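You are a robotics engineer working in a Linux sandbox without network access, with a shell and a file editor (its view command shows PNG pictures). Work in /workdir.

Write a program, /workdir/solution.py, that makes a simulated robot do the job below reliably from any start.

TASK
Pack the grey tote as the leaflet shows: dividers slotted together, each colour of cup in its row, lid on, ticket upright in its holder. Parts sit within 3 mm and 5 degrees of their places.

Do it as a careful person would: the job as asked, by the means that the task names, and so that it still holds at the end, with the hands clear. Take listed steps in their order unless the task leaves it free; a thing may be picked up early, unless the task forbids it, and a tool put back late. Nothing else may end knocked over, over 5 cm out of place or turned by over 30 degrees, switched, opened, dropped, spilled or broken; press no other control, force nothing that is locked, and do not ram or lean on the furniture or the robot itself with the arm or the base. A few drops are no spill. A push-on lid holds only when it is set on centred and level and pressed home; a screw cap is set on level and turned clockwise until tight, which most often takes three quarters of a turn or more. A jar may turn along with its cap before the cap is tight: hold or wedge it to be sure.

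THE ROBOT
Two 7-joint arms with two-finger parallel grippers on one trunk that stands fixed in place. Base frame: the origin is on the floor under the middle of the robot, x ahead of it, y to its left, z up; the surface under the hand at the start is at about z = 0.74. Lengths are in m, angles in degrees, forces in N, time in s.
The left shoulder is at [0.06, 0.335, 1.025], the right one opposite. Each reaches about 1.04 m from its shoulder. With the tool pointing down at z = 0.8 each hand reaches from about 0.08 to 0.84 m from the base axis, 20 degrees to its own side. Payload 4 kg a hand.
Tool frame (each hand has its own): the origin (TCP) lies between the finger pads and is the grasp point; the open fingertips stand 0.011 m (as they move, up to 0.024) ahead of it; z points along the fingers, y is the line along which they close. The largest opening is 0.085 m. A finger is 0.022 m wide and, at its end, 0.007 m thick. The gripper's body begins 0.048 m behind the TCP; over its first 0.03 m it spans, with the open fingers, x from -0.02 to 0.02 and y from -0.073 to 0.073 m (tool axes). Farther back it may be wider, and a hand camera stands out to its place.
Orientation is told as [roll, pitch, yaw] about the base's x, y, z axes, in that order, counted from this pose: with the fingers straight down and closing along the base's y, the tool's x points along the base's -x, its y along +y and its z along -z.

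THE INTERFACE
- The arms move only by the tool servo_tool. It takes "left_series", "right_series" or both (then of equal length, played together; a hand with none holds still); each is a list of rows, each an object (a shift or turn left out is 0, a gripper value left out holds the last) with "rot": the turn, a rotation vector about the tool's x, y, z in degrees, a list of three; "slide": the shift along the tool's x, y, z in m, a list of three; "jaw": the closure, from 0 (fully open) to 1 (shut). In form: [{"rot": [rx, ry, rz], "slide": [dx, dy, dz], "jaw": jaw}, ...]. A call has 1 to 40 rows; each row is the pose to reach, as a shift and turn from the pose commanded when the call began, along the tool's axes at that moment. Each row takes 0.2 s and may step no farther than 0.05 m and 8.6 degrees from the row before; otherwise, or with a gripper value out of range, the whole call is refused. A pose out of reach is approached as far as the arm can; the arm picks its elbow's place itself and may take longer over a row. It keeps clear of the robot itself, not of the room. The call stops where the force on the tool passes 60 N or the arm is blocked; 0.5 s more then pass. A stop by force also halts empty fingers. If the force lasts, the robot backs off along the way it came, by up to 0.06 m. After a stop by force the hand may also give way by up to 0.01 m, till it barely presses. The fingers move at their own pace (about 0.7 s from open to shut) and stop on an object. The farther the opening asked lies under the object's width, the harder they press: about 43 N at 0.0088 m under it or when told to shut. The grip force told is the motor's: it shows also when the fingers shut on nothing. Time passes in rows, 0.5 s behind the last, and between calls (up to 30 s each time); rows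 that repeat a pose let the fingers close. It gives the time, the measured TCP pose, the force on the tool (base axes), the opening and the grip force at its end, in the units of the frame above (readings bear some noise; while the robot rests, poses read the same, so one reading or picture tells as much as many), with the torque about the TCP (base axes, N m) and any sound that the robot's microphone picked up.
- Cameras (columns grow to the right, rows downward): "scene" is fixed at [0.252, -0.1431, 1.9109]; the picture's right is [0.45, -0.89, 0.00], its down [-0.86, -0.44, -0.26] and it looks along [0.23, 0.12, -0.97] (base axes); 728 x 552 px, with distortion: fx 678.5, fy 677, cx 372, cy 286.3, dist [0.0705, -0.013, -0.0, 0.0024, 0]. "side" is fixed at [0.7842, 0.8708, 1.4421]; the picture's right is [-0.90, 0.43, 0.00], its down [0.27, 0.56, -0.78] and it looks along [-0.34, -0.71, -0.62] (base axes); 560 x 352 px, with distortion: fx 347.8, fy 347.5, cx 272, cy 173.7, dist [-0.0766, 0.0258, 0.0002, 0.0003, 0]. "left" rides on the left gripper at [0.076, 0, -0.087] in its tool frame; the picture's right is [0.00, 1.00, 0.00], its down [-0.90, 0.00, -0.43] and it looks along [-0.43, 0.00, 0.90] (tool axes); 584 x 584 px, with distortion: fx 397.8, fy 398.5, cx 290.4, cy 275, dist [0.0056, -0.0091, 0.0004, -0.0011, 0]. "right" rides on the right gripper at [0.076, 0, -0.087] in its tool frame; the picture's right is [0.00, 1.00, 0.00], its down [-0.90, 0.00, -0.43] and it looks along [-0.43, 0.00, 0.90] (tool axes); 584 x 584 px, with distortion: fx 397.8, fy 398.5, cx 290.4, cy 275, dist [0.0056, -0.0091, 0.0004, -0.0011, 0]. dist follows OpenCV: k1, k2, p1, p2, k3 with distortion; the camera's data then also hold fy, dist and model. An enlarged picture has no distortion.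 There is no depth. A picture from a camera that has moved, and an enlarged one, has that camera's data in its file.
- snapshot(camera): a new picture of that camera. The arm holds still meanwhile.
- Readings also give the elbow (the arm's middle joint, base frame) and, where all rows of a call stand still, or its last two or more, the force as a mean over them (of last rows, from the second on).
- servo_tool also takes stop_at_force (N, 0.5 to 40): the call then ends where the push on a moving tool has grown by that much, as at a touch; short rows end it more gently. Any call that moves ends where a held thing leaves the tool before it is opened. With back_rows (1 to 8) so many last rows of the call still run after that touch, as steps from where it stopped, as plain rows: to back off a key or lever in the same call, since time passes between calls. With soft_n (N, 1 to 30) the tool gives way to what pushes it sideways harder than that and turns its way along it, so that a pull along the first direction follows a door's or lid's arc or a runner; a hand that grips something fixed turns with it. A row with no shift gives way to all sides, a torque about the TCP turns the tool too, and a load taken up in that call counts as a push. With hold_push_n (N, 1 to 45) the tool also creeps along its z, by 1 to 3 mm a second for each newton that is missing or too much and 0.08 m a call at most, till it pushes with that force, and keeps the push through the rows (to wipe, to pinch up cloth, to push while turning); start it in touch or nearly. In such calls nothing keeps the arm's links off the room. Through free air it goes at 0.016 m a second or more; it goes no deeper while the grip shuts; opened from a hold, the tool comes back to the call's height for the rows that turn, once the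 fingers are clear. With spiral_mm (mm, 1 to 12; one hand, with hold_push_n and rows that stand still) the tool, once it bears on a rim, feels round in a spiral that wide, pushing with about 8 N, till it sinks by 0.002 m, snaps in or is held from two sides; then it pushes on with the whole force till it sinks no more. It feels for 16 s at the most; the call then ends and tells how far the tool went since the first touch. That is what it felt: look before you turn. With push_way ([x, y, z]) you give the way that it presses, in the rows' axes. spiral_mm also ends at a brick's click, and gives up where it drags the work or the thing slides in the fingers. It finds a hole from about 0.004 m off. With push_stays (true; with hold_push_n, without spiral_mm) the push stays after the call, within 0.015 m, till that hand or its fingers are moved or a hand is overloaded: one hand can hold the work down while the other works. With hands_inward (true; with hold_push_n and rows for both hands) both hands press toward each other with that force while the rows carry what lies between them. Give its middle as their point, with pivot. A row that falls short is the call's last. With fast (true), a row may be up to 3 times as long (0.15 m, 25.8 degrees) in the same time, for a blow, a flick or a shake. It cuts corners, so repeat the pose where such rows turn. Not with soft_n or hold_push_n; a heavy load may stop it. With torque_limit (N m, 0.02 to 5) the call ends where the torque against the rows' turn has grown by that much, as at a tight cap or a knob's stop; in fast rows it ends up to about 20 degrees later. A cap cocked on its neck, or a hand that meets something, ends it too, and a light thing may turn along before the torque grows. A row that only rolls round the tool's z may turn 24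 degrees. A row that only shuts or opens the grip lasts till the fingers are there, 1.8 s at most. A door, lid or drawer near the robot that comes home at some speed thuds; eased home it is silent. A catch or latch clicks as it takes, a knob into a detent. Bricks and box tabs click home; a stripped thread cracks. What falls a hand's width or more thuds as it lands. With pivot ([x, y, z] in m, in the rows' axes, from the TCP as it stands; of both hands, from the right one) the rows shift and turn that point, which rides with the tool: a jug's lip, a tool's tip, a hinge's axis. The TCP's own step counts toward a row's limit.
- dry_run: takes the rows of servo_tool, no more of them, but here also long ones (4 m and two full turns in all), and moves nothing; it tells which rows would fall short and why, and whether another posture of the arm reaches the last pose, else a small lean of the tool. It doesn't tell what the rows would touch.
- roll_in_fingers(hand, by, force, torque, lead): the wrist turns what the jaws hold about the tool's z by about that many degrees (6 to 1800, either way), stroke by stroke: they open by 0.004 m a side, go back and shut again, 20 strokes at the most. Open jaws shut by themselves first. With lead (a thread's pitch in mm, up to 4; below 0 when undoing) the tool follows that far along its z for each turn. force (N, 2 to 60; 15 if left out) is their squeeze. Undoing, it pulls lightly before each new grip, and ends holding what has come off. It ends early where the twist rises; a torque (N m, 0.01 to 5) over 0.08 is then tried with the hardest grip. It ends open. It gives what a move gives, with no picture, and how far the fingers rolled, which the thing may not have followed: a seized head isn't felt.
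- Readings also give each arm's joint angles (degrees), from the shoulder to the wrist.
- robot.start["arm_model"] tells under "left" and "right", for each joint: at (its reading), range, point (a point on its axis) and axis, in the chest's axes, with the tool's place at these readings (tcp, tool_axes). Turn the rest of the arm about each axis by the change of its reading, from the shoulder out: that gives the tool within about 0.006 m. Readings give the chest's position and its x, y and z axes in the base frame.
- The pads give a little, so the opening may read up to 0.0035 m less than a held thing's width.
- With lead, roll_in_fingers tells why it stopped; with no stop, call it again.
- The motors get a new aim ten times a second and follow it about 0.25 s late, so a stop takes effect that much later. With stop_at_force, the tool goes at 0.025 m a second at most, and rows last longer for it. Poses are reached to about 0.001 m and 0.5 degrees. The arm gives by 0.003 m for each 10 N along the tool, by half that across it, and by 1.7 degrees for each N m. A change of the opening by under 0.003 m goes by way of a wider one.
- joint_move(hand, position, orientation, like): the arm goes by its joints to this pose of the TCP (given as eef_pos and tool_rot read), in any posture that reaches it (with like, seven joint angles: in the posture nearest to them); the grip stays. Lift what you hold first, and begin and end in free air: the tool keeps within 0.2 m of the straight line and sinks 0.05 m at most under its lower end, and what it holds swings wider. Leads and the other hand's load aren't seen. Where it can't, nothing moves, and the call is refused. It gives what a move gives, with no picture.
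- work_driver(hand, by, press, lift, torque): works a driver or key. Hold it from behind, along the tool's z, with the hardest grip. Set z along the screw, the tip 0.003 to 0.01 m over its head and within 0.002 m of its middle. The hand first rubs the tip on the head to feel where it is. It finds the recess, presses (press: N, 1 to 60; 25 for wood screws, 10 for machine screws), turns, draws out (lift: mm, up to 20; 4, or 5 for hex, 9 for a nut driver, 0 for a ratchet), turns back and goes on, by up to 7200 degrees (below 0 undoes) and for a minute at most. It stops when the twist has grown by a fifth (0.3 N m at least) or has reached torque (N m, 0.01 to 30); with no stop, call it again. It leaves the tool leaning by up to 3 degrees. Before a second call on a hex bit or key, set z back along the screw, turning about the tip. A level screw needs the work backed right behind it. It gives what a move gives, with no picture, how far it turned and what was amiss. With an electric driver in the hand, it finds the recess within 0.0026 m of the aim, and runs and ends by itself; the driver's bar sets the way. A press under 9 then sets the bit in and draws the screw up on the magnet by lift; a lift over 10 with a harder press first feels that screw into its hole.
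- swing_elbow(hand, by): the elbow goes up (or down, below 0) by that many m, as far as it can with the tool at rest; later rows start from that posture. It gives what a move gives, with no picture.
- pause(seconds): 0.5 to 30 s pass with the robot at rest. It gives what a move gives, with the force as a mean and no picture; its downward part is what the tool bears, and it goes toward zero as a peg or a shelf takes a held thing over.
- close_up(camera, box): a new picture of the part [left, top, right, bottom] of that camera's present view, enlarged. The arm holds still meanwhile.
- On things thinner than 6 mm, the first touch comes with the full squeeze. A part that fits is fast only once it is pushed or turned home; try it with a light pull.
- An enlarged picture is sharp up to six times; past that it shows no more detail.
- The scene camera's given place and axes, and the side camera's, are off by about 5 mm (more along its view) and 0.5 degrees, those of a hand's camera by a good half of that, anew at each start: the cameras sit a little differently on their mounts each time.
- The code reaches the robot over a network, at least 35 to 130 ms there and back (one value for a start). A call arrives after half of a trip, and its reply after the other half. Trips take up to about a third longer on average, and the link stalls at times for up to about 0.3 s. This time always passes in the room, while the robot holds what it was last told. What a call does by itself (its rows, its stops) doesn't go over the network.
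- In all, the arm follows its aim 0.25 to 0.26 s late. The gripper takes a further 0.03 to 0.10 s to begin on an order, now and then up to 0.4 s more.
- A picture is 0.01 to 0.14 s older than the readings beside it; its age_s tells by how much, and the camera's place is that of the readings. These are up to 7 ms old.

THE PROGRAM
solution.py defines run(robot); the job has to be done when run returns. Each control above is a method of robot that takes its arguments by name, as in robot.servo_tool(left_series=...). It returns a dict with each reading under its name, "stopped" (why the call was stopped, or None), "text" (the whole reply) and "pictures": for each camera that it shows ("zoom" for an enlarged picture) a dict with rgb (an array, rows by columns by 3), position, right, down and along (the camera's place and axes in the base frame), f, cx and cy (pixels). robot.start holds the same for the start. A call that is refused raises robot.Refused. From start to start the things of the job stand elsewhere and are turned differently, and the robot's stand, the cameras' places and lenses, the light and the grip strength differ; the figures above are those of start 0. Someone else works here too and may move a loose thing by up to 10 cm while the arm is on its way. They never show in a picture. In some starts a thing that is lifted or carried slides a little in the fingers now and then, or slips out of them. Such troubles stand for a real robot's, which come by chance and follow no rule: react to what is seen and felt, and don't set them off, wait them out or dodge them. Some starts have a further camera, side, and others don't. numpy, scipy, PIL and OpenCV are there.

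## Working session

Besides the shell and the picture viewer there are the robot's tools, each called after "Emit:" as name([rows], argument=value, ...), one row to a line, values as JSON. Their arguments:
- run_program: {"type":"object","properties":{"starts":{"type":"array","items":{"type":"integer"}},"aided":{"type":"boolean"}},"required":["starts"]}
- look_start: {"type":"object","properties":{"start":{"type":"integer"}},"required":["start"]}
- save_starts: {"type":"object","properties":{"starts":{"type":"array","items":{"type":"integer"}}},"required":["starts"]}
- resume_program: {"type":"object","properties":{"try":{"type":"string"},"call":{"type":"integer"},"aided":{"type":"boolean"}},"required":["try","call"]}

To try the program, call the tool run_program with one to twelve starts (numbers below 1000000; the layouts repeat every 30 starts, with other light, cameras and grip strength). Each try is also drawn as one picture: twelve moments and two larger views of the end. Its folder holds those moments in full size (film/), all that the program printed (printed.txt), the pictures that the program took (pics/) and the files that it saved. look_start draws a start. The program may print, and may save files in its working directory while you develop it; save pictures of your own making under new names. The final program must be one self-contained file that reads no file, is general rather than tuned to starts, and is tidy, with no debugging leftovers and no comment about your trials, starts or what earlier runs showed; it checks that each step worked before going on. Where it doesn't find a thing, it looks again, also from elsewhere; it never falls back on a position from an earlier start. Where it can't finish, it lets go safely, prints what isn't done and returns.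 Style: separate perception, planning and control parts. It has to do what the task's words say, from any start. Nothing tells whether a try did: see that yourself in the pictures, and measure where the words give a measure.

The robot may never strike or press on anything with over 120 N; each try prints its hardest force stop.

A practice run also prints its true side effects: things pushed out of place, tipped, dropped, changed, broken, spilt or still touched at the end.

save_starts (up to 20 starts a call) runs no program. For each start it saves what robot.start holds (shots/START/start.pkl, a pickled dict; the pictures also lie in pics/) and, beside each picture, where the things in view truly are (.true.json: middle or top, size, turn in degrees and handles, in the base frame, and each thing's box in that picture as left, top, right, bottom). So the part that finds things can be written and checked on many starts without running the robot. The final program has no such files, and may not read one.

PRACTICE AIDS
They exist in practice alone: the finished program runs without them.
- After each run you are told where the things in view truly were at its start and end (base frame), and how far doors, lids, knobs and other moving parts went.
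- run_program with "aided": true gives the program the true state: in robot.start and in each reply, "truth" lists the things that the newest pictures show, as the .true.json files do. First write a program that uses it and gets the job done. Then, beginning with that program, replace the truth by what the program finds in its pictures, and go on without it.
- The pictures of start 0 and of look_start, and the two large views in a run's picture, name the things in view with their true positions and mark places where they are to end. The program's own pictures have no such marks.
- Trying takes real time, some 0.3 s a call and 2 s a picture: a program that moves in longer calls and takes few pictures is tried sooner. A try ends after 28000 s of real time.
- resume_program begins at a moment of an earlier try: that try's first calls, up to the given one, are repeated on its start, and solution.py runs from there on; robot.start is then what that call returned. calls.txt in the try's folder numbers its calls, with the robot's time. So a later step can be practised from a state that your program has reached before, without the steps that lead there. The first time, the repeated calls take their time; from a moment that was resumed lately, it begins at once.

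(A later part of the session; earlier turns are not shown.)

```bash
cd /workdir && tail -n +331 src/e_plan.py
```

```text
              for out in (X, -X, Y, -Y) for way in signed(90)]
# Not grips, but shut fingertips that rest on a spot, or across a divider's top.
RAKES = [Grip(tool_at(0 * Z, 0, pitch, 0), 0.0, 0.0, (), abs(pitch)) for pitch in signed(0, 10, 20)]
TAMPERS = [replace(grip, tool=Pose.flat(0, 0, LONG[2], np.pi / 2) @ grip.tool) for grip in RAKES]


def stances(kind, pose):
    """The poses that a part of this kind cannot be told from."""
    count = 16 if kind == "cup" and abs(pose.R[2, 2]) > 0.9 else 2
    return [pose @ Pose.flat(0, 0, 0, 2 * np.pi * k / count) for k in range(count)]


# ---------------------------------------------------------------- transfers


@dataclass
class Transfer:
    """Which arm takes which part with which grip, and the stances in which it is taken and put.

    Without put, the part is to be handed to the other arm.
    """
    cost: float
    side: str
    part: Part
    grip: Grip
    taken: Pose
    put: Pose

    @property
    def load(self):
        """The part as it is held, with its pose in the tool frame."""
        askew = self.taken.inverse() @ self.part.pose if self.grip.scoops else Pose()
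        return replace(self.part, pose=self.grip.tool.inverse() @ askew, place=None)


def easiest(side, poses, grip, terrain):
    """Cost and choice of the pose in which a part is easiest to get at with this grip."""
    options = []
    for pose in poses:
        tool = pose @ grip.tool
        cost = terrain.strain(side, tool.shifted(Z * 0.08))
        if cost < np.inf:
            options.append((max(cost, terrain.strain(side, tool)), pose))
    best = np.inf, None
    for cost, pose in sorted(options, key=lambda option: option[0]):
        if cost >= best[0] - 0.1:
            break
        best = min(best, (cost + terrain.crowding(pose @ grip.tool, grip.free), pose), key=lambda option: option[0])
    return best


def disfavour(failed, part, side, grip):
    """The cost that failed transfers add to their like."""
    return (3 if part.stray else 1) * sum(0.3 * (old.side == side) + 0.3 * (old.grip is grip) + 0.5 for old in failed
                                          if old.grip not in RAKES and norm(old.part.middle - part.middle) < 0.02)


def plan_transfer(scene, parts, grips, places, failed):
    """The cheapest transfer of one of the parts to one of the places; None if there is none."""
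    around_places = scene.terrain(without=parts[0] if len(parts) == 1 else None)
    putting = functools.cache(lambda side, grip: easiest(side, places, grip, around_places))
    best = None
    for part in parts:
        terrain = scene.terrain(without=part)
        for side, grip in itertools.product(SHOULDERS, grips):
            cost, taken = easiest(side, [pose @ grip.slant for pose in stances(part.kind, part.pose)], grip, terrain)
            cost += grip.cost + disfavour(failed, part, side, grip)
            limit = np.inf if best is None else best.cost
            if cost < limit and cost + putting(side, grip)[0] < limit:
                best = Transfer(cost + putting(side, grip)[0], side, part, grip, taken, putting(side, grip)[1])
    return best


def within_reach(scene, tote):
    """Whether all parts could be brought to a tote that stands here, even if it creeps a little."""
    def serves(side, grip, kind, pose):
        tools = [stance @ grip.tool for stance in stances(kind, pose)]
        return any(max(strain(side, tool), strain(side, tool.shifted(Z * 0.08))) < np.inf for tool in tools)

    places = DIVIDER_PLACES + [("cup", place) for _, place in CUP_PLACES] + [("lid", LID_PLACE), ("ticket", TICKET_PLACE)]
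    for kind, place in places:
        sources = [] if kind == "cup" else [part.pose for part in scene.parts(kind) if part.upright]
        for creep in circle(0.012, 0, 3):
            if not any(serves(side, grip, kind, tote.shifted(creep) @ place)
                       and all(serves(side, grip, kind, pose @ grip.slant) for pose in sources)
                       for grip in GRIPS[kind] for side in SHOULDERS):
                return False
    return True


def plan_haul(scene):
    """A short slide of the tote that brings all of it within reach; None if none is needed or will do."""
    if within_reach(scene, scene.tote):
        return None
    terrain, foot = replace(scene, tote=None).terrain(), cloud(corners(*block(TOTE)), 0.01)
    for length, aside in itertools.product((0.02, 0.032), signed(0, 25, 50)):
        goal = scene.tote.shifted(-level(aside) * length)
        if terrain.room(goal(foot), TABLE - MM) >= 8 * MM and within_reach(scene, goal):
            hauls = [Transfer(max(easiest(side, [pose], grip, terrain)[0] for pose in (scene.tote, goal))
                              + 10 * norm(np.cross(scene.tote.R @ grip.tool.p, level(aside))[2:]),
                              side, None, grip, scene.tote, goal) for side in SHOULDERS for grip in WALL_GRIPS]
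            return min((haul for haul in hauls if haul.cost < np.inf), key=lambda haul: haul.cost, default=None)
    return None


def staging_spots(scene, place):
    """Free flat spots from which a standing cup can be taken to this place, the handiest first."""
    terrain = scene.terrain()
    ways = [(side, grip) for side, grip in itertools.product(SHOULDERS, INNER_GRIPS)
            if easiest(side, stances("cup", place), grip, terrain)[0] < np.inf]
    spots = []
    for spot in scene.flats:
        if terrain.room(spot + circle(0.03, 0.02, 12), TABLE) >= 16 * MM:
            poses = stances("cup", Pose(spot))[::4]
            cost = min((grip.cost + terrain.strain(side, (pose @ grip.tool).shifted(Z * 0.08))
                        for side, grip in ways for pose in poses), default=np.inf)
            spots.append((cost + abs(spot[1] + 0.2), spot))
    chosen = []
    for cost, spot in sorted(spots, key=lambda item: item[0]):
        if cost < np.inf and len(chosen) < 10 and all(norm(spot - rival) > 0.055 for rival in chosen):
            chosen.append(spot)
    return chosen


def easy_to_stand(pose):
    """Whether an arm can take a cup that lies like this by a grip that also suits it when it stands."""
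    tools = [stance @ grip.tool for stance in stances("cup", pose) for grip in OUTER_GRIPS[5:7]]
    return any(tool.R[2, 2] < 0 and strain(side, tool) < 0.2 for tool in tools for side in SHOULDERS)


def plan_staging(scene, cups, place, failed):
    """A transfer that makes one of the cups easier to take to its place; None if there is none."""
    spots = staging_spots(scene, place)
    standing = [pose for spot in spots for pose in stances("cup", Pose(spot))[::2]]
    lying = [Pose.flat(*spot, yaw) @ ON_ITS_SIDE for spot in spots for yaw in signed(30, 90, 125)]
    lying = [stance for pose in lying if easy_to_stand(pose) for stance in stances("cup", pose)]
    upright = [cup for cup in cups if cup.upright]
    return ((upright and plan_transfer(scene, upright, INNER_GRIPS, standing, failed))
            or plan_transfer(scene, cups, OUTER_GRIPS, standing, failed)
            or plan_transfer(scene, cups, OUTER_GRIPS, lying, failed))


# ------------------------------------------------------------ fallen plates
# A divider that leans is pinched upright. A plate that lies is scooped up across its breadth and handed to
# the other arm, which takes it by its top. One that leaves no room for either is first raked into the open.

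MEETING, WIDE = np.array([0.5, 0, 1.0]), 0.026
# A cost that a grip only comes to by failing again and again.
HOPELESS = 8


def bed(plate, share=0.0):
    """The frame under a fallen plate, x along the two edges that the fingers take, and the breadth it covers.

    From one of these edges to the other it follows this share of the plate's slope.
    """
    along, slope = plate.pose.R.T[[2, 0] if plate.kind == "ticket" else [0, 2]]
    across = unit(np.cross(Z, along))
    across = unit(across * (1 - share) + slope * np.sign(slope @ across) * share)
    frame = Pose(plate.middle, np.column_stack([along, across, np.cross(along, across)]))
    points = frame.local(plate.solids[0])
    return frame @ Pose(Z * points[:, 2].min()), round(np.ptp(points[:, 1]), 3)


@functools.cache
def pinches(kind, free, depths):
    """Grips all along the top of a divider."""
    offsets = {"long divider": (0, 40, -40, 75, -75, 100, -100), "short divider": (0, 58, -58, 72, -72)}.get(kind, ())
    return [grip for depth in depths
            for grip in edge_grips(LONG[2], LONG[1], depth, offsets, free, (0.0015, 0.0045), 0.02 / depth)]


@functools.cache
def scoops(kind, breadth):
    """Grips across a plate that covers this breadth; there are none if it is too steep to stay between the pads."""
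    full, offsets = {"long divider": (LONG[2], (30, 45, 75, 88, 100)), "short divider": (SHORT[2], (15, 45, 58, 70, 80)),
                     "ticket": (TICKET[0], (8, 20))}[kind]
    grips = edge_grips(0, breadth, 0, offsets + tuple(-offset for offset in offsets), breadth + 0.011,
                       (0.7 * full, full + 2 * MM))
    return [replace(grip, hold=0.0, scoops=True) for grip in grips if grip.tool.tilt > 155 * DEG and breadth > 0.85 * full]


def holds_on(plate):
    """The frames in which a plate may be taken hold of, each with its grips.

    A scoop can follow a plate's slope only where that is perched, with room under its lower edge.
    """
    kind, (under, breadth) = plate.kind, bed(plate)
    if plate.upright:
        yield plate.pose, pinches(kind, 0.0095, (0.013, 0.007, 0.024))
    if 10 * DEG < plate.pose.tilt < 55 * DEG:
        yield under, pinches(kind, breadth + 0.008, (0.031, 0.024))
    perched = plate.solids[0][:, 2].min() > TABLE + 2 * BOARD and 0.4 < abs(plate.pose.R[2, 2]) < 0.92
    for under, breadth in (bed(plate, share) for share in ((0, 0.5, 0.75, 1) if perched else (0,))):
        yield under, scoops(kind, breadth)


def roomy(terrain, plate, frame, grips, failed=()):
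    """Transfers that begin with those of the grips for which there is room in this frame, also while they shut."""
    options = []
    for side, grip, stance in itertools.product(SHOULDERS, grips, stances(plate.kind, frame)):
        cost = easiest(side, [stance.shifted(Z * 5 * MM * grip.scoops)], grip, terrain)[0]
        shutting = () if grip.scoops else (grip.free / 2, grip.reads[1])
        if cost < np.inf and all(terrain.crowding(stance @ grip.tool, opening) < np.inf for opening in shutting):
            cost += grip.cost + 2 * frame.tilt + disfavour(failed, plate, side, grip)
            options.append(Transfer(cost, side, plate, grip, stance, None))
    return options


def plan_handover(terrain, side, load, opening, places):
    """The tool pose in which this arm holds out its load, and the other's transfer from there; None if there is none."""
    other, hand, points = opposite(side), KDTree(bulk(opening)), bulk(opening, load)
    inward = unit(SHOULDERS[other] - SHOULDERS[side])
    offers = [Pose(MEETING, pointing(twist * DEG, np.cross(inward, Z) * lean * DEG))
              for twist in range(0, 360, 20) for lean in (25, 40, 55, 70)]
    offers = [(terrain.strain(side, offer), offer) for offer in offers if terrain.room(offer(points)) >= 16 * MM]
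    options = []
    grips = GRIPS[load.kind] + pinches(load.kind, 0.012, (0.024,))
    for grip, stance in itertools.product(grips, stances(load.kind, load.pose)):
        cost, put = easiest(other, places, grip, terrain)
        gap = hand.query((stance @ grip.tool)(bulk(WIDE)), distance_upper_bound=0.03)[0].min()
        for effort, offer in offers if cost < np.inf and gap > 0.012 else ():
            tool = offer @ stance @ grip.tool
            if effort < np.inf and tool.R[2, 2] < 0 and (wrist(tool) - wrist(offer)) @ inward > 0.3:
                effort += max(terrain.strain(other, tool @ Pose(-Z * back)) for back in (0, 0.08))
                options.append((offer, Transfer(cost + grip.cost + effort + 0.01 / gap, other, load, grip, offer @ stance, put)))
    return min((option for option in options if option[1].cost < np.inf), key=lambda option: option[1].cost, default=None)


def plan_salvage(scene, plate, places, failed):
    """The cheapest hold on a plate with which it can be put in or else handed over; None if there is none."""
    terrain = scene.terrain(without=plate)
    options = [option for frame, grips in holds_on(plate) for option in roomy(terrain, plate, frame, grips, failed)]
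    for option in sorted(options, key=lambda option: option.cost)[:50]:
        side, grip = option.side, option.grip
        option.put = None if grip.scoops else easiest(side, places, grip, terrain)[1]
        if option.put or plan_handover(terrain, side, option.load, np.mean(grip.reads), places):
            return option
    return None


def plan_rake(scene, plate, failed):
    """A drag with the shut fingertips, best one that is new, meets nothing and ends where there is room for a hold."""
    terrain, (under, breadth) = scene.terrain(without=plate), bed(plate)
    length = TICKET[2] if plate.kind == "ticket" else PLATES[plate.kind][0]
    spot = Pose.flat(*(plate.middle + Z * (plate.middle - under.p)[2] * min(1, 0.02 / breadth)), under.yaw)
    foot = under(patch((length, breadth), 4 * MM, count=40))
    tried = [unit(old.put.p - old.taken.p) for old in failed if old.grip in RAKES]

    def drawback(shift):
        met = sum(terrain.overlap(foot + step) for step in np.linspace(0 * Z, shift, round(norm(shift) / 0.005)))
        room = any(roomy(terrain, plate, frame.shifted(shift), grips[:30]) for frame, grips in holds_on(plate))
        return (10 * norm(shift) + 2 * sum(way @ unit(shift) > 0.8 for way in tried) + met / MM + (not room)
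                + 30 * max(0, 0.02 - scene.inland(plate.middle + shift)))

    starts = [spot @ Pose.flat(offset * length, 0, 0, quarter * np.pi / 2)
              for offset in (0, -0.15, 0.15, -0.4, 0.4) for quarter in range(4)]
    shifts = [level(under.yaw + eighth * np.pi / 4) * far for far in (0.02, 0.04) for eighth in range(8)]
    least = min(scene.inland(plate.middle), -0.05)
    for shift in sorted((shift for shift in shifts if scene.inland(plate.middle + shift) > least), key=drawback):
        rakes = [Transfer(max(easiest(side, [start.shifted(shift * share)], grip, terrain)[0] for share in (0, 0.5, 1))
                          + grip.cost + 40 * norm(start.p - spot.p), side, plate, grip, start, start.shifted(shift))
                 for side in SHOULDERS for grip in RAKES for start in starts]
        best = min(rakes, key=lambda rake: rake.cost)
        if best.cost < np.inf:
            return best
    return None


def plan_fetch(scene, parts, places, failed):
    """The next move that brings one of the parts towards one of the places; None if there is none.

    The tote has to be clear first. Then go the parts that stand, and plates from the front, as
    that leaves the most room round one that has fallen.
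    """
    parts = [part for part in parts if part.stray and scene.within_tote(part)] or parts
    plates = sorted((part for part in parts if part.kind in PLATES), key=lambda plate: plate.middle[0])
    groups = [[plate] for plate in plates] or [parts]
    plans = itertools.chain(
        (plan_transfer(scene, [part for part in group if part.upright], GRIPS[parts[0].kind], places, failed)
         for group in groups),
        (plan_salvage(scene, plate, places, failed) for plate in sorted(plates, key=lambda plate: plate.pose.tilt)),
        (plan_rake(scene, plate, failed) for plate in plates if plate.stray))
    plan = None
    for plan in filter(None, plans):
        if plan.cost < HOPELESS:
            break
    return plan
```

```bash
cd /workdir && cat src/b_view.py
```

```text
# =============================================================== perception
# ---------------------------------------------------------------- pictures


class Mount:
    """How a hand's camera truly sits, against its given place."""

    SLACK = np.array([3 * MM] * 3 + [0.35 * DEG] * 3)

    def __init__(self):
        self.error = Pose()
        self.known = False


class View:
    """A picture of a hand's camera, with its geometry."""

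    def __init__(self, picture, mount, opening, sunk=0.0):
        """sunk tells how far the fingertips are hidden inside what they hold."""
        self.paint(picture["rgb"])
        left, _, right = np.linalg.svd(np.stack([picture[axis] for axis in ("right", "down", "along")], 1))
        self.given = Pose(picture["position"], left @ right)
        self.mount = mount
        self.focal = np.array([picture["f"], picture.get("fy", picture["f"])])
        self.centre = np.array([picture["cx"], picture["cy"]])
        self.lens = picture.get("dist", np.zeros(5))
        self.free = np.zeros(self.rgb.shape[:2], np.float32)
        self.free[3:-3, 3:-3] = 1
        tool = self.given @ CAMERA.inverse()
        for part in hand_parts(opening)[:11]:
            self.cover(tool(np.minimum(part, (1, 1, fingertip(opening) - sunk))), 5 if mount.known else 14)

    def paint(self, rgb):
        self.rgb = cv2.GaussianBlur(rgb.astype(np.float32), (0, 0), 0.7)
        self.slopes = [cv2.Sobel(self.rgb, -1, *order, scale=1 / 8) for order in ((1, 0), (0, 1))]

    @property
    def camera(self):
        return self.given @ self.mount.error

    def project(self, points):
        local = self.camera.local(points)
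        x, y = np.moveaxis(np.clip(local[..., :2] / np.maximum(local[..., 2:], 1e-3), -2, 2), -1, 0)
        k1, k2, p1, p2, k3 = self.lens
        r2 = np.minimum(x * x + y * y, 1.5)
        scale = 1 + r2 * (k1 + r2 * (k2 + r2 * k3))
        bent = (x * scale + 2 * p1 * x * y + p2 * (r2 + 2 * x * x),
                y * scale + 2 * p2 * x * y + p1 * (r2 + 2 * y * y))
        return np.stack(bent, -1) * self.focal + self.centre

    def hull(self, points):
        """Pixels round the image of a convex thing, and which of its points they are."""
        pixels = self.project(points).astype(np.float32)
        order = cv2.convexHull(pixels, returnPoints=False).ravel()
        return pixels[order], order

    def cover(self, points, margin=3):
        """Marks the image of a convex thing as hiding what lies behind it."""
        outline = np.round(self.hull(points)[0]).astype(np.int32)
        cv2.fillConvexPoly(self.free, outline, 0)
        cv2.polylines(self.free, [outline], True, 0, 2 * margin)

    def without(self, *things):
        """A copy of this view in which these convex things are covered."""
        other = copy.copy(self)
        other.free = self.free.copy()
        for points in things:
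            other.cover(points)
        return other

    def blurred(self, width):
        """A copy of this view whose edges are felt from farther away."""
        other = copy.copy(self)
        other.paint(cv2.GaussianBlur(self.rgb, (0, 0), width) * width)
        return other

    def silhouette(self, feature, points):
        """A copy of this view that shows only a convex patch of some colour, the one near these points."""
        near, drawn = np.zeros((2,) + self.free.shape, np.uint8)
        cv2.fillConvexPoly(near, np.round(self.hull(points)[0]).astype(np.int32), 1)
        count, labels = cv2.connectedComponents(cv2.morphologyEx(
            (feature(self.rgb) > 0.5).astype(np.uint8), cv2.MORPH_OPEN, np.ones((3, 3))))
        sizes = np.bincount(labels[near > 0], minlength=count) * (np.arange(count) > 0)
        if sizes.max() > 30:
            cv2.fillConvexPoly(drawn, cv2.convexHull(np.argwhere(labels == sizes.argmax())[:, ::-1].astype(np.int32)), 100)
        other = copy.copy(self)
        other.paint(np.dstack([drawn] * 3))
        return other

    @staticmethod
    def sample(image, pixels):
        grid = pixels.reshape(len(pixels), -1, 2).astype(np.float32)
        return cv2.remap(image, grid, None, cv2.INTER_LINEAR).reshape(pixels.shape[:-1] + image.shape[2:])

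    def shows(self, pixels):
        return self.sample(self.free, pixels) > 0.99

    def colours(self, points):
        """Colours at those of the points that the picture shows."""
        pixels = self.project(points)
        return self.sample(self.rgb, pixels)[self.shows(pixels)]

    def edge_strength(self, pixels, normals, bright):
        """How clearly an edge with these normals runs through the pixels.

        Where bright is not 0, it tells on which side the edge must be lighter.
        """
        gx, gy = (self.sample(slope, pixels) for slope in self.slopes)
        nx, ny = normals[..., :1], normals[..., 1:]
        across, along = gx * nx + gy * ny, gy * nx - gx * ny
        strength = np.where(bright == 0, norm(across) / np.sqrt(3), across.mean(-1) * bright)
        return strength - 0.5 * norm(along) / np.sqrt(3)


# ------------------------------------------------------------- edge models
# A model lists the edges that a view shows of a thing, in the thing's frame:
# an array of (point, tangent, way to the lighter side or 0) for each sample.


def line(start, end, bright=(0, 0, 0), spacing=4 * MM, trim=2 * MM):
    start, end = np.array(start, float), np.array(end, float)
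    length = norm(end - start)
    along = np.linspace(trim, length - trim, max(3, int(length / spacing)))
    way = (end - start) / length
    return np.stack(np.broadcast_arrays(start + along[:, None] * way, way, np.array(bright, float)), 1)


def ring(radius, height, bright=0, count=36):
    out = circle(1, 0, count)
    return np.stack([out * radius + Z * height, np.cross(Z, out), out * bright], 1)


def rectangle(size, height, bright=0, **style):
    """The four sides of a level rectangle, each with its outward direction."""
    for out, along in ((X, Y), (-X, Y), (Y, X), (-Y, X)):
        middle, half = out * size / 2 + Z * height, along * size / 2
        yield out, line(middle - half, middle + half, -out * bright, **style)


def outline(view, pose, points, count=56):
    """Edge samples round the image of a convex thing."""
    pixels, order = view.hull(pose(points))
    loop = points[np.append(order, order[0])]
    lengths = norm(np.roll(pixels, -1, 0) - pixels) + 1e-6
    ends = np.cumsum(lengths)
    at = (np.arange(count) + 0.5) / count * ends[-1]
    index = np.searchsorted(ends, at)
    sides = loop[index + 1] - loop[index]
    share = (ends[index] - at) / lengths[index]
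    return np.stack([loop[index + 1] - sides * share[:, None], unit(sides), np.zeros((count, 3))], 1)


def rim_edges(size, eye):
    """Top edges of a box that stand out against what lies below."""
    return [edges for out, edges in rectangle(size, size[2], trim=6 * MM) if out @ eye < abs(out) @ size / 2]


def tote_edges(view, pose):
    """The rim is rounded, so its outline shows a little under its top."""
    eye = pose.local(view.camera.p)
    edges = []
    for out, outer in rectangle(TOTE, TOTE[2] - MM, 1, trim=6 * MM):
        edges.append(outer if out @ eye < abs(out) @ TOTE / 2 else outer[::4])
    return np.concatenate(edges)


def lid_edges(view, pose):
    edges = rim_edges(LID, pose.local(view.camera.p))
    handle = outline(view, pose, corners(*block(HANDLE, LID[2])))
    return np.concatenate(edges + [handle])


def strip_edges(size):
    """Model of a divider seen from above: its top face is a light strip between the chamfered corners."""
    x, y, z = size[0] / 2 - CHAMFER, size[1] / 2, size[2]
    edges = np.concatenate(
        [line((-x, side * y, z), (x, side * y, z), -side * Y) for side in (-1, 1)]
        + [line((side * x, -0.4 * MM, z), (side * x, 0.4 * MM, z), -side * X, trim=0) for side in (-1, 1)])
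    return lambda view, pose: edges


def plate_edges(kind):
    return lambda view, pose: outline(view, pose, SOLIDS[kind][0], 90)


ticket_edges = plate_edges("ticket")


def ticket_top_edges(view, pose):
    """The edges of the ticket that stand out over the lid."""
    edges = outline(view, pose, SOLIDS["ticket"][0], 150)
    return edges[edges[:, 0, 2] > 0.052]


CUP_RIM, CUP_LIP = ring(CUP_RADIUS, CUP_HEIGHT), ring(CUP_BORE, CUP_HEIGHT, 1)


def cup_edges(view, pose):
    edges, eye = outline(view, pose, CUP_POINTS), pose.local(view.camera.p)
    if eye[2] - CUP_HEIGHT < 0.3 * norm(eye):
        return edges
    near = CUP_RIM[:, 0, :2] @ eye[:2] > CUP_RADIUS ** 2
    return np.concatenate([edges, CUP_RIM[near], CUP_LIP])


def cup_rim_edges(view, pose):
    return np.concatenate([CUP_RIM, CUP_LIP])


# ------------------------------------------------------------ fitting edges


def place_edges(view, pose, model):
    """A model's samples as points, pixels, image normals and lighter sides."""
    edges = model(view, pose)
    points = pose(edges[:, 0])
    pixels, ahead, aside = view.project(points + 1e-4 * np.stack([0 * points, *(
        edges[:, k] @ pose.R.T for k in (1, 2))]))
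    normals = unit(ahead - pixels) @ [[0, 1], [-1, 0]]
    return points, pixels, normals, np.sign(((aside - pixels) * normals).sum(1))


def match_edges(view, pose, model, reach):
    """Seeks the picture's edge within reach (pixels) of each sample shown.

    Gives the samples that found one (in the thing's frame), where they found
    it, their normals, and how many samples were shown.
    """
    points, pixels, normals, bright = place_edges(view, pose, model)
    shown = view.shows(pixels)
    if not shown.any():
        return np.zeros((0, 3)), np.zeros((0, 2)), np.zeros((0, 2)), 0
    points, pixels, normals, bright = points[shown], pixels[shown], normals[shown], bright[shown]
    offsets = np.arange(-np.ceil(reach) - 1, np.ceil(reach) + 1.1, 0.5)
    probes = pixels[:, None] + normals[:, None] * offsets[:, None]
    strength = view.edge_strength(probes, normals[:, None], bright[:, None])
    before, here, after = strength[:, :-4], strength[:, 2:-2], strength[:, 4:]
    peaks = (here >= strength[:, 1:-3]) & (here > strength[:, 3:-1]) & (here > 2.0)
    merit = np.sqrt(np.abs(here)) * peaks * np.exp(-0.7 * (offsets[2:-2] / reach) ** 2)
    best = np.arange(len(points)), merit.argmax(1)
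    bend = np.minimum(before[best] - 2 * here[best] + after[best], -1e-6)
    offset = offsets[2:-2][best[1]] + np.clip(0.5 * (before[best] - after[best]) / bend, -0.5, 0.5)
    found = merit[best] > 0
    return pose.local(points[found]), (pixels + normals * offset[:, None])[found], normals[found], shown.sum()


@dataclass
class Fit:
    pose: Pose
    support: float
    shown: int
    doubt: np.ndarray

    def good(self, support=0.6, shown=30):
        return self.support >= support and self.shown >= shown


def slack(x, y, z, roll, pitch, yaw):
    """How far a guess may be off, in mm and degrees along the thing's axes."""
    return np.array([x * MM, y * MM, z * MM, roll * DEG, pitch * DEG, yaw * DEG])


def fit_edges(views, model, guess, spread, reach=8.0, mounts=()):
    """Moves a model until its edges lie on those of the pictures.

    The given mounts are adjusted along with the pose. Very close pictures show
    more than the model holds, so their pixels are counted in coarser grains.
    """
    pose = guess
    grains = [np.clip(0.16 / norm(guess(model(view, guess)[:, 0]) - view.camera.p).min(), 1, 2.2) for view in views]
    sigma = np.concatenate([spread] + [Mount.SLACK] * len(mounts))
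    reaches = [reach * 0.6 ** k for k in range(8) if reach * 0.6 ** k > 2] + [2.0, 1.5]
    for span in reaches:
        matches = [match_edges(view, pose, model, span * grain) for view, grain in zip(views, grains)]
        for _ in range(4):
            rows, errors = [], []
            for view, grain, (local, seen, normals, _) in zip(views, grains, matches):
                points, camera, normals = pose(local), view.camera, normals / grain
                rays = camera.local(points)
                pull = normals * view.focal / rays[:, 2:]
                pull = np.column_stack([pull, -(pull * rays[:, :2]).sum(1) / rays[:, 2]])
                own = pull @ camera.R.T @ pose.R
                moves = np.hstack([pull, np.cross(rays, pull)])
                rows.append(np.hstack([own, np.cross(local, own)] + [-moves * (view.mount is m) for m in mounts]))
                errors.append(((view.project(points) - seen) * normals).sum(1))
            rows, errors = np.vstack(rows), np.concatenate(errors)
            weights = 1 / (1 + (3 * errors / span) ** 2) ** 2 / (span / 1.5) ** 2
            drift = np.concatenate([guess.step_to(pose)] + [Pose().step_to(m.error) for m in mounts])
            stiffness = rows.T * weights @ rows + np.diag(sigma ** -2.0)
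            step = -np.linalg.solve(stiffness, rows.T @ (weights * errors) + drift / sigma ** 2)
            pose = pose @ Pose.of(step[:6])
            for k, mount in enumerate(mounts, 1):
                mount.error = mount.error @ Pose.of(step[6 * k:6 * k + 6])
    shown = sum(match[3] for match in matches)
    support = (np.abs(errors) < 0.8).sum() / max(shown, 1)
    return Fit(pose, support, shown, np.sqrt(np.diag(np.linalg.inv(stiffness))))


def scan(views, model, pose, shifts):
    """How well a model's edges are borne out at each of these small shifts."""
    total, count = np.zeros(len(shifts)), np.zeros(len(shifts))
    for view in views:
        points, pixels, normals, bright = place_edges(view, pose, model)
        middle = points.mean(0)
        probes = pixels + (view.project(middle + shifts) - view.project(middle))[:, None]
        strength = np.maximum(view.edge_strength(probes, normals, bright), 0)
        shown = view.shows(probes)
        total += (strength / (strength + 5) * shown).sum(1)
        count += shown.sum(1)
    return total / (count + 15)


def level_shifts(span, step):
    ticks = np.arange(-span, span + step / 2, step)
    return np.array([(x, y, 0) for x in ticks for y in ticks])
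```

```bash
cd /workdir && head -300 src/c_find.py
```

```text
# ------------------------------------------------------ seeking from above


class Ground:
    """A level grid on which pictures are laid flat to seek shapes in them."""

    def __init__(self, middle=(0.66, 0.0), span=(0.48, 0.80), cell=2 * MM):
        self.cell = cell
        self.shape = tuple(fft.next_fast_len(int(2 * half / cell)) for half in span)
        self.origin = np.array(middle[:2]) - np.array(self.shape) * cell / 2
        self.places = self.origin + np.moveaxis(np.indices(self.shape), 0, -1) * cell

    def field(self, views, height, feature):
        """A feature of the flattened pictures, as a mean over those that show the place."""
        points = np.dstack([self.places, np.full(self.shape, height)])
        total, count = 0, 0
        for view in views:
            pixels = view.project(points)
            shown = cv2.erode(view.shows(pixels).astype(np.float32), None)
            total, count = total + feature(view.sample(view.rgb, pixels)) * shown, count + shown
        return total / np.maximum(count, 1)

    def match(self, values, points, weights, yaws, turning=False):
        """Best score and yaw, at each place, of a template of weighted points.

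        With turning, values and weights are edge directions as doubled angles.
        """
        spectrum = fft.fft2(values.astype(np.complex64))
        best, best_yaw = np.full(self.shape, -np.inf), np.zeros(self.shape)
        for yaw in yaws:
            cells = np.round(Pose.flat(0, 0, 0, yaw)(points)[:, :2] / self.cell).astype(int) % self.shape
            kernel = np.zeros(self.shape, np.complex64)
            np.add.at(kernel, tuple(cells.T), weights * (np.exp(2j * yaw) if turning else 1))
            score = fft.ifft2(spectrum * fft.fft2(kernel).conj()).real
            best_yaw[score > best] = yaw
            best = np.maximum(best, score)
        return best, best_yaw

    def peaks(self, score, yaw, least, spacing, most):
        """The best separate places of a match, as level poses on the table."""
        score, found = score.copy(), []
        while len(found) < most and score.max() > least:
            cell = np.unravel_index(score.argmax(), self.shape)
            found.append(Pose.flat(*self.places[cell], TABLE, yaw[cell]))
            score[norm(self.places - self.places[cell]) < spacing] = -np.inf
        return found

    def seek_outline(self, views, height, edges, yaws, least, spacing, most):
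        """Level poses at which the pictures show these edges at this height."""
        directions = -(edges[:, 1, 0] + 1j * edges[:, 1, 1]) ** 2 / len(edges)
        matched = self.match(self.field(views, height, edge_directions), edges[:, 0], directions, yaws, True)
        return self.peaks(*matched, least, spacing, most)


def edge_directions(rgb):
    slope = (cv2.Sobel(rgb, -1, 0, 1, scale=1 / 8) + 1j * cv2.Sobel(rgb, -1, 1, 0, scale=1 / 8))
    doubled = (slope ** 2).mean(-1)
    doubled *= 1 / (np.abs(doubled) + 30)
    return cv2.GaussianBlur(doubled.real, (0, 0), 0.8) + 1j * cv2.GaussianBlur(doubled.imag, (0, 0), 0.8)


def paleness(rgb):
    return np.clip((rgb.min(-1) - 70) / 50, 0, 1)


def yellowness(rgb):
    """Goes by hue, which tells the ticket from wood also where it shines."""
    red, green, blue = np.moveaxis(rgb, -1, 0)
    yellow = np.minimum(red, green) - blue - 1.5 * np.maximum(red - green, 0)
    return np.clip((yellow / (red + green + blue + 30) - 0.045) / 0.04, 0, 1)


def pale_ridges(rgb):
    pale = np.ascontiguousarray(rgb.min(-1))
    return np.clip(cv2.morphologyEx(pale, cv2.MORPH_TOPHAT, np.ones((5, 5))) / (pale + 10) / 0.4, 0, 1)


def median_colour(views, points):
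    colours = np.concatenate([view.colours(points) for view in views])
    return np.median(colours, 0) if len(colours) >= 4 else np.full(3, np.nan)


def patch(size, height, middle=(0, 0), count=6):
    """A small level grid of points."""
    ticks = np.linspace(-0.5, 0.5, count)
    return np.array([(middle[0] + u * size[0], middle[1] + v * size[1], height) for u in ticks for v in ticks])


# ------------------------------------------------------------ tote and lid

BOX_OUTLINE = np.concatenate([edges for _, edges in rectangle(TOTE, 0)])
HALF_CIRCLE = np.arange(0, 180, 2.5) * DEG


def handle_contrast(views, lid):
    """Brightness of the place of a lid's handle against the lid around it."""
    handle = median_colour(views, lid(patch(HANDLE * 0.6, LID[2] + HANDLE[2])))
    around = median_colour(views, lid(np.concatenate([patch((0.12, 0.02), LID[2], (0, y)) for y in (-0.05, 0.05)])))
    return handle.mean() / around.mean()


def find_tote(views, ground, lid=None, yaws=HALF_CIRCLE):
    """The open tote's pose; which way round it stands is left open."""
    best, spread = (0.6, None), slack(10, 10, 3, 0.05, 0.05, 3)
    for guess in ground.seek_outline(views, TABLE + TOTE[2], BOX_OUTLINE, yaws, 0.12, 0.05, 6):
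        if lid is None or norm((guess.p - lid.pose.p)[:2]) > 0.15:
            fits = [fit_edges([view], tote_edges, guess, spread, 10) for view in views]
            support = sum(fit.support * fit.shown for fit in fits) / (sum(fit.shown for fit in fits) + 25)
            if support > best[0]:
                best = support, max(fits, key=lambda fit: fit.support * fit.shown).pose
    return best[1] and Pose.flat(*best[1].p[:2], TABLE, best[1].yaw)


def holder_darkness(views, tote):
    """How dark the place of the ticket holder is against what lies beside it; None if unseen."""
    ratios = []
    for view in views:
        if tote.local(view.camera.p)[1] < HOLDER_LOW[1] - 0.03:
            middle, beside = (
                median_colour([view], tote([(x, y * MM, HOLDER_HIGH[2]) for x in xs for y in (-92, -93, -94)])).mean()
                for xs in (np.linspace(-0.025, 0.025, 8), (-0.06, -0.05, -0.042, 0.042, 0.05, 0.06)))
            ratios.append(middle / beside)
    return np.nanmedian(ratios) if np.isfinite(ratios).any() else None


def find_lid(views):
    guesses = Ground(cell=3 * MM).seek_outline(views, TABLE + BOARD + LID[2], BOX_OUTLINE, HALF_CIRCLE, 0.15, 0.05, 6)
    fits = [fit_edges(views, lid_edges, guess.shifted(Z * BOARD), slack(10, 10, 4, 2, 2, 3), 10) for guess in guesses]
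    fits = [fit for fit in fits if fit.good(0.4, 60) and handle_contrast(views, fit.pose) < 0.6]
    return Part("lid", max(fits, key=lambda fit: fit.support).pose) if fits else None


def find_leaflet(views):
    """The middle of the leaflet's foot, x pointing the way that it leans."""
    white = np.percentile([view.rgb.min(-1) for view in views], 98)

    def paperiness(rgb):
        return np.clip((rgb.min(-1) / white - 0.55) / 0.25, 0, 1)

    half = LEAFLET[1] / 2
    paper = patch((0.02, 2 * half - 0.01), 0, (0.018, 0), 12)
    front = patch((0.02, 2 * half), 0, (-0.018, 0), 12)
    ends = np.concatenate([patch((0.02, 0.02), 0, (0.005, side * (half + 0.025))) for side in (-1, 1)])
    weights = np.repeat([1 / len(paper), -0.8 / len(front), -0.2 / len(ends)], [len(paper), len(front), len(ends)])
    ground = Ground(cell=4 * MM)
    matched = ground.match(ground.field(views, TABLE + 5 * MM, paperiness), np.concatenate([paper, front, ends]),
                           weights, np.arange(-40, 41, 2) * DEG)
    face = np.array([(up, y, up) for up in np.linspace(0.05, 0.5, 8) for y in np.linspace(-0.48, 0.48, 20)]) * LEAFLET
    return next((foot for foot in ground.peaks(*matched, 0.45, 0.1, 3)
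                 if seen_share(views, foot(face)[None], paperiness)[0] > 0.5), None)


# ---------------------------------------------------- dividers and ticket


def find_standing_dividers(views, ground):
    """The dividers that stand on the board: light lines of the right length at their height."""
    ridges = ground.field(views, TABLE + BOARD + LONG[2], pale_ridges).astype(np.float32)
    count, labels = cv2.connectedComponents((ridges > 0.55).astype(np.uint8))
    along, tries = np.arange(-0.24, 0.24, MM), []
    for label in np.flatnonzero(np.bincount(labels.ravel(), minlength=count) > 20)[1:]:
        way, middle = cv2.fitLine(ground.places[labels == label], cv2.DIST_HUBER, 0, MM, 0.001).reshape(2, 2)
        for yaw in heading(way) + np.arange(-2, 2.1, 0.5) * DEG:
            places = middle + along[:, None] * level(yaw)[:2]
            profile = View.sample(ridges, ((places - ground.origin) / ground.cell)[:, ::-1]) - 0.4
            for kind, size in DIVIDERS.items():
                sums = np.convolve(profile, np.ones(round((size[0] - 2 * CHAMFER) / MM)), "same")
                tries.append((sums.max(), kind, Pose.flat(*places[sums.argmax()], TABLE + BOARD, yaw)))
    tried, found = [], []
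    for score, kind, guess in sorted(tries, key=lambda item: -item[0]):
        if score > 35 and all((np.abs(other.local(guess.p))[:2] > (0.2, 0.015)).any() for other in tried):
            tried.append(guess)
            fit = fit_edges(views, strip_edges(DIVIDERS[kind]), guess, slack(4, 3, 1, 0.1, 0.3, 2), 4)
            if fit.good(0.45, 60) and seen_share(views, fit.pose(patch((0.15, 0.04), 0))[None], woodiness)[0] > 0.3:
                found.append(Part(kind, fit.pose))
    return found


def find_standing_ticket(views, ground):
    middle = TABLE + BOARD + TICKET[2] / 2
    yellow = cv2.GaussianBlur(ground.field(views, middle, yellowness), (0, 0), 3)
    face = np.array([(x, 0, z) for x in np.linspace(-26, 26, 6) for z in np.linspace(16, 66, 6)]) * MM
    around = np.array([(x, 0, z) for x, z in [(s * 36, z) for s in (-1, 1) for z in (20, 35, 50, 65)]
                       + [(x, 77) for x in (-25, -10, 10, 25)]]) * MM
    shifts, fits = level_shifts(0.024, 0.002), []
    for spot in ground.peaks(yellow, 0 * yellow, 0.08, 0.06, 3):
        best = 0.15, None
        for yaw in HALF_CIRCLE[::2]:
            pose = Pose.flat(*spot.p[:2], TABLE + BOARD, yaw)
            score = (seen_share(views, pose(face) + shifts[:, None], yellowness)
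                     - seen_share(views, pose(around) + shifts[:, None], yellowness))
            if score.max() > best[0]:
                best = score.max(), pose.shifted(shifts[score.argmax()])
        if best[1]:
            fits.append((best[0], fit_ticket(views, ticket_edges, best[1], slack(5, 5, 1, 2, 0.3, 5))))
    return Part("ticket", max(fits, key=lambda item: item[0] * item[1].support)[1].pose) if fits else None


def fit_ticket(views, model, guess, spread):
    """Fits the ticket to its yellow patch first, as its print and the wood have edges of their own."""
    patches = [view.silhouette(yellowness, guess(SOLIDS["ticket"][0])) for view in views]
    rough = fit_edges(patches, model, guess, spread, 20)
    return replace(rough, pose=fit_edges(views, model, rough.pose, slack(1, 1, 1, 1, 0.3, 1), 2.5).pose)


def upright_grid(xs, zs):
    return np.array([(x, 0, z) for x in xs for z in zs]) * MM


# Points of a plate's notches or label, and plain points to compare them with.
MARKS = {"long divider": (upright_grid((-58, 0, 58), range(23, 35, 2)), upright_grid((-46, -12, 12, 46), range(23, 35, 2))),
         "short divider": (upright_grid((-29, 29), range(2, 14, 2)), upright_grid((-41, -17, 17, 41), range(2, 14, 2))),
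         "ticket": (upright_grid(range(-20, 21, 2), (25, 28, 31)), upright_grid((-24, -5, 0, 5, 24), (8, 12, 16)))}


def mark_contrast(views, kind, pose):
    """How clearly the marks that tell a plate's top from its bottom are seen at this pose."""
    facing = [view for view in views if abs(unit(pose.local(view.camera.p))[1]) > 0.3]
    contrasts = [np.abs(np.log(np.divide(*(median_colour([view], pose(points)) + 10 for points in MARKS[kind])))).max()
                 for view in facing]
    return np.nanmax(contrasts + [0.0])


def divider_likeness(views, kind, pose):
    """How well the image of a divider at this pose is a patch without colour that is lighter than what is round it."""
    def inside_and_outside(view):
        _, pixels, normals, _ = place_edges(view, pose, plate_edges(kind))
        inward = normals * np.sign(((view.project(pose(Z * LONG[2] / 2)) - pixels) * normals).sum(1))[:, None]
        return pixels + 2 * inward, pixels - 3 * inward

    inside, outside = paired_colours(views, inside_and_outside)
    face = pose(upright_grid(np.linspace(-0.47, 0.47, 40) * PLATES[kind][0] / MM, range(6, 31, 4)))
    grey = seen_share(views, face[None], lambda rgb: np.ptp(rgb, axis=-1) < 0.2 * rgb.max(-1))[0]
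    return grey * np.sum(inside.min(1) > 1.1 * outside.min(1)) / (len(inside) + 1)


def borne_out(views, kind, fit):
    """Whether a plate is at the fitted pose: a clear outline or clear marks make up for the other."""
    return (fit.good(0.35, 120) and fit.support + 0.5 * min(1, mark_contrast(views, kind, fit.pose)) > 0.72
            and (kind == "ticket" or divider_likeness(views, kind, fit.pose) > 0.62))


def pale_bands(rgb):
    return cv2.morphologyEx(np.ascontiguousarray(rgb.min(-1)), cv2.MORPH_TOPHAT, np.ones((25, 25))) / 255


def divider_guesses(views, kind, region, known):
    """Likely poses: each pale band in the first view is tried at all heights and slants in the others."""
    size, top, soft = PLATES[kind], views[0], [view.blurred(2.0) for view in views]
    pale, guesses = region.field([top.without(*known)], TABLE + 0.03, pale_bands), []
    for width in (2 * MM, 14 * MM, 30 * MM):
        band = [patch((size[0], breadth), 0, (0, aside), 24) for breadth, aside in
                ((width, 0), (0, width / 2 + 6 * MM), (0, -width / 2 - 6 * MM))]
        matched = region.match(pale, np.concatenate(band), np.repeat([1, -0.5, -0.5], 24 ** 2) / 24 ** 2, HALF_CIRCLE)
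        for hint in region.peaks(*matched, 0.04, 0.02, 3):
            hint, tries = hint.shifted(Z * 0.03), []
            ray = (top.camera.p - hint.p) / (top.camera.p - hint.p)[2]
            shifts = np.array([ray * up + hint.R[:, 1] * aside for up in range(-28, 50, 4) for aside in (-5, 0, 5)]) * MM
            for roll, pitch in itertools.product(np.arange(-75, 91, 15) * DEG, signed(0, 4, 8, 13, 18)):
                pose = hint @ Pose(R=turn(Y * pitch) @ turn(X * roll)) @ Pose(-Z * size[2] / 2)
                scores = scan(soft, plate_edges(kind), pose, shifts) - 0.1 * abs(pitch)
                scores[pose(SOLIDS[kind][0])[:, 2].min() + shifts[:, 2] < TABLE - 4 * MM] = 0
                tries.append((scores.max(), pose.shifted(shifts[scores.argmax()])))
            guesses += [pose for _, pose in sorted(tries, key=lambda item: -item[0])[:3]]
    return guesses


def fit_divider(views, kind, guess):
    model, shifts = plate_edges(kind), np.arange(-25, 26)[:, None] * MM
    pose = fit_edges(views, model, guess, slack(1, 4, 4, 8, 3, 2), 6).pose
    shifts = shifts * pose.R[:, 0]
    return fit_edges(views, model, pose.shifted(shifts[scan(views, model, pose, shifts).argmax()]), slack(2, 2, 2, 4, 1, 1), 4)


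def fit_stray_ticket(views, region):
    spots = region.peaks(cv2.GaussianBlur(region.field(views, TABLE + 0.02, yellowness), (0, 0), 8),
                         np.zeros(region.shape), 0.05, 1, 1)
    fits = []
    for spot in spots:
        patches = [view.silhouette(yellowness, spot(corners((-0.04, -0.04, 0), (0.04, 0.04, 0.07)))) for view in views]
        for yaw, (roll, height) in itertools.product(HALF_CIRCLE[::12], ((90, 10), (60, 25), (120, 25), (0, 43))):
            guess = Pose(spot.p + Z * height * MM, turn(Z * yaw) @ turn(X * roll * DEG)) @ Pose(-Z * TICKET[2] / 2)
            fits.append(fit_edges(patches, ticket_edges, guess, slack(20, 20, 20, 20, 20, 20), 40))
    return fits


def coincide(plate, other):
    return (np.abs((plate.middle - other.middle) @ other.pose.R) < (0.1, 0.005, 0.012)).all()


def find_stray_plate(views, kind, spot, others, known):
    """A plate in any pose near the spot that is none of the other plates; known solids are passed over.

    Its marks tell which way up it lies; the steeper it stands, the likelier it has kept its top up.
    """
    region = Ground(spot, (0.22, 0.22))
    if kind == "ticket":
        fits = fit_stray_ticket(views, region)
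```

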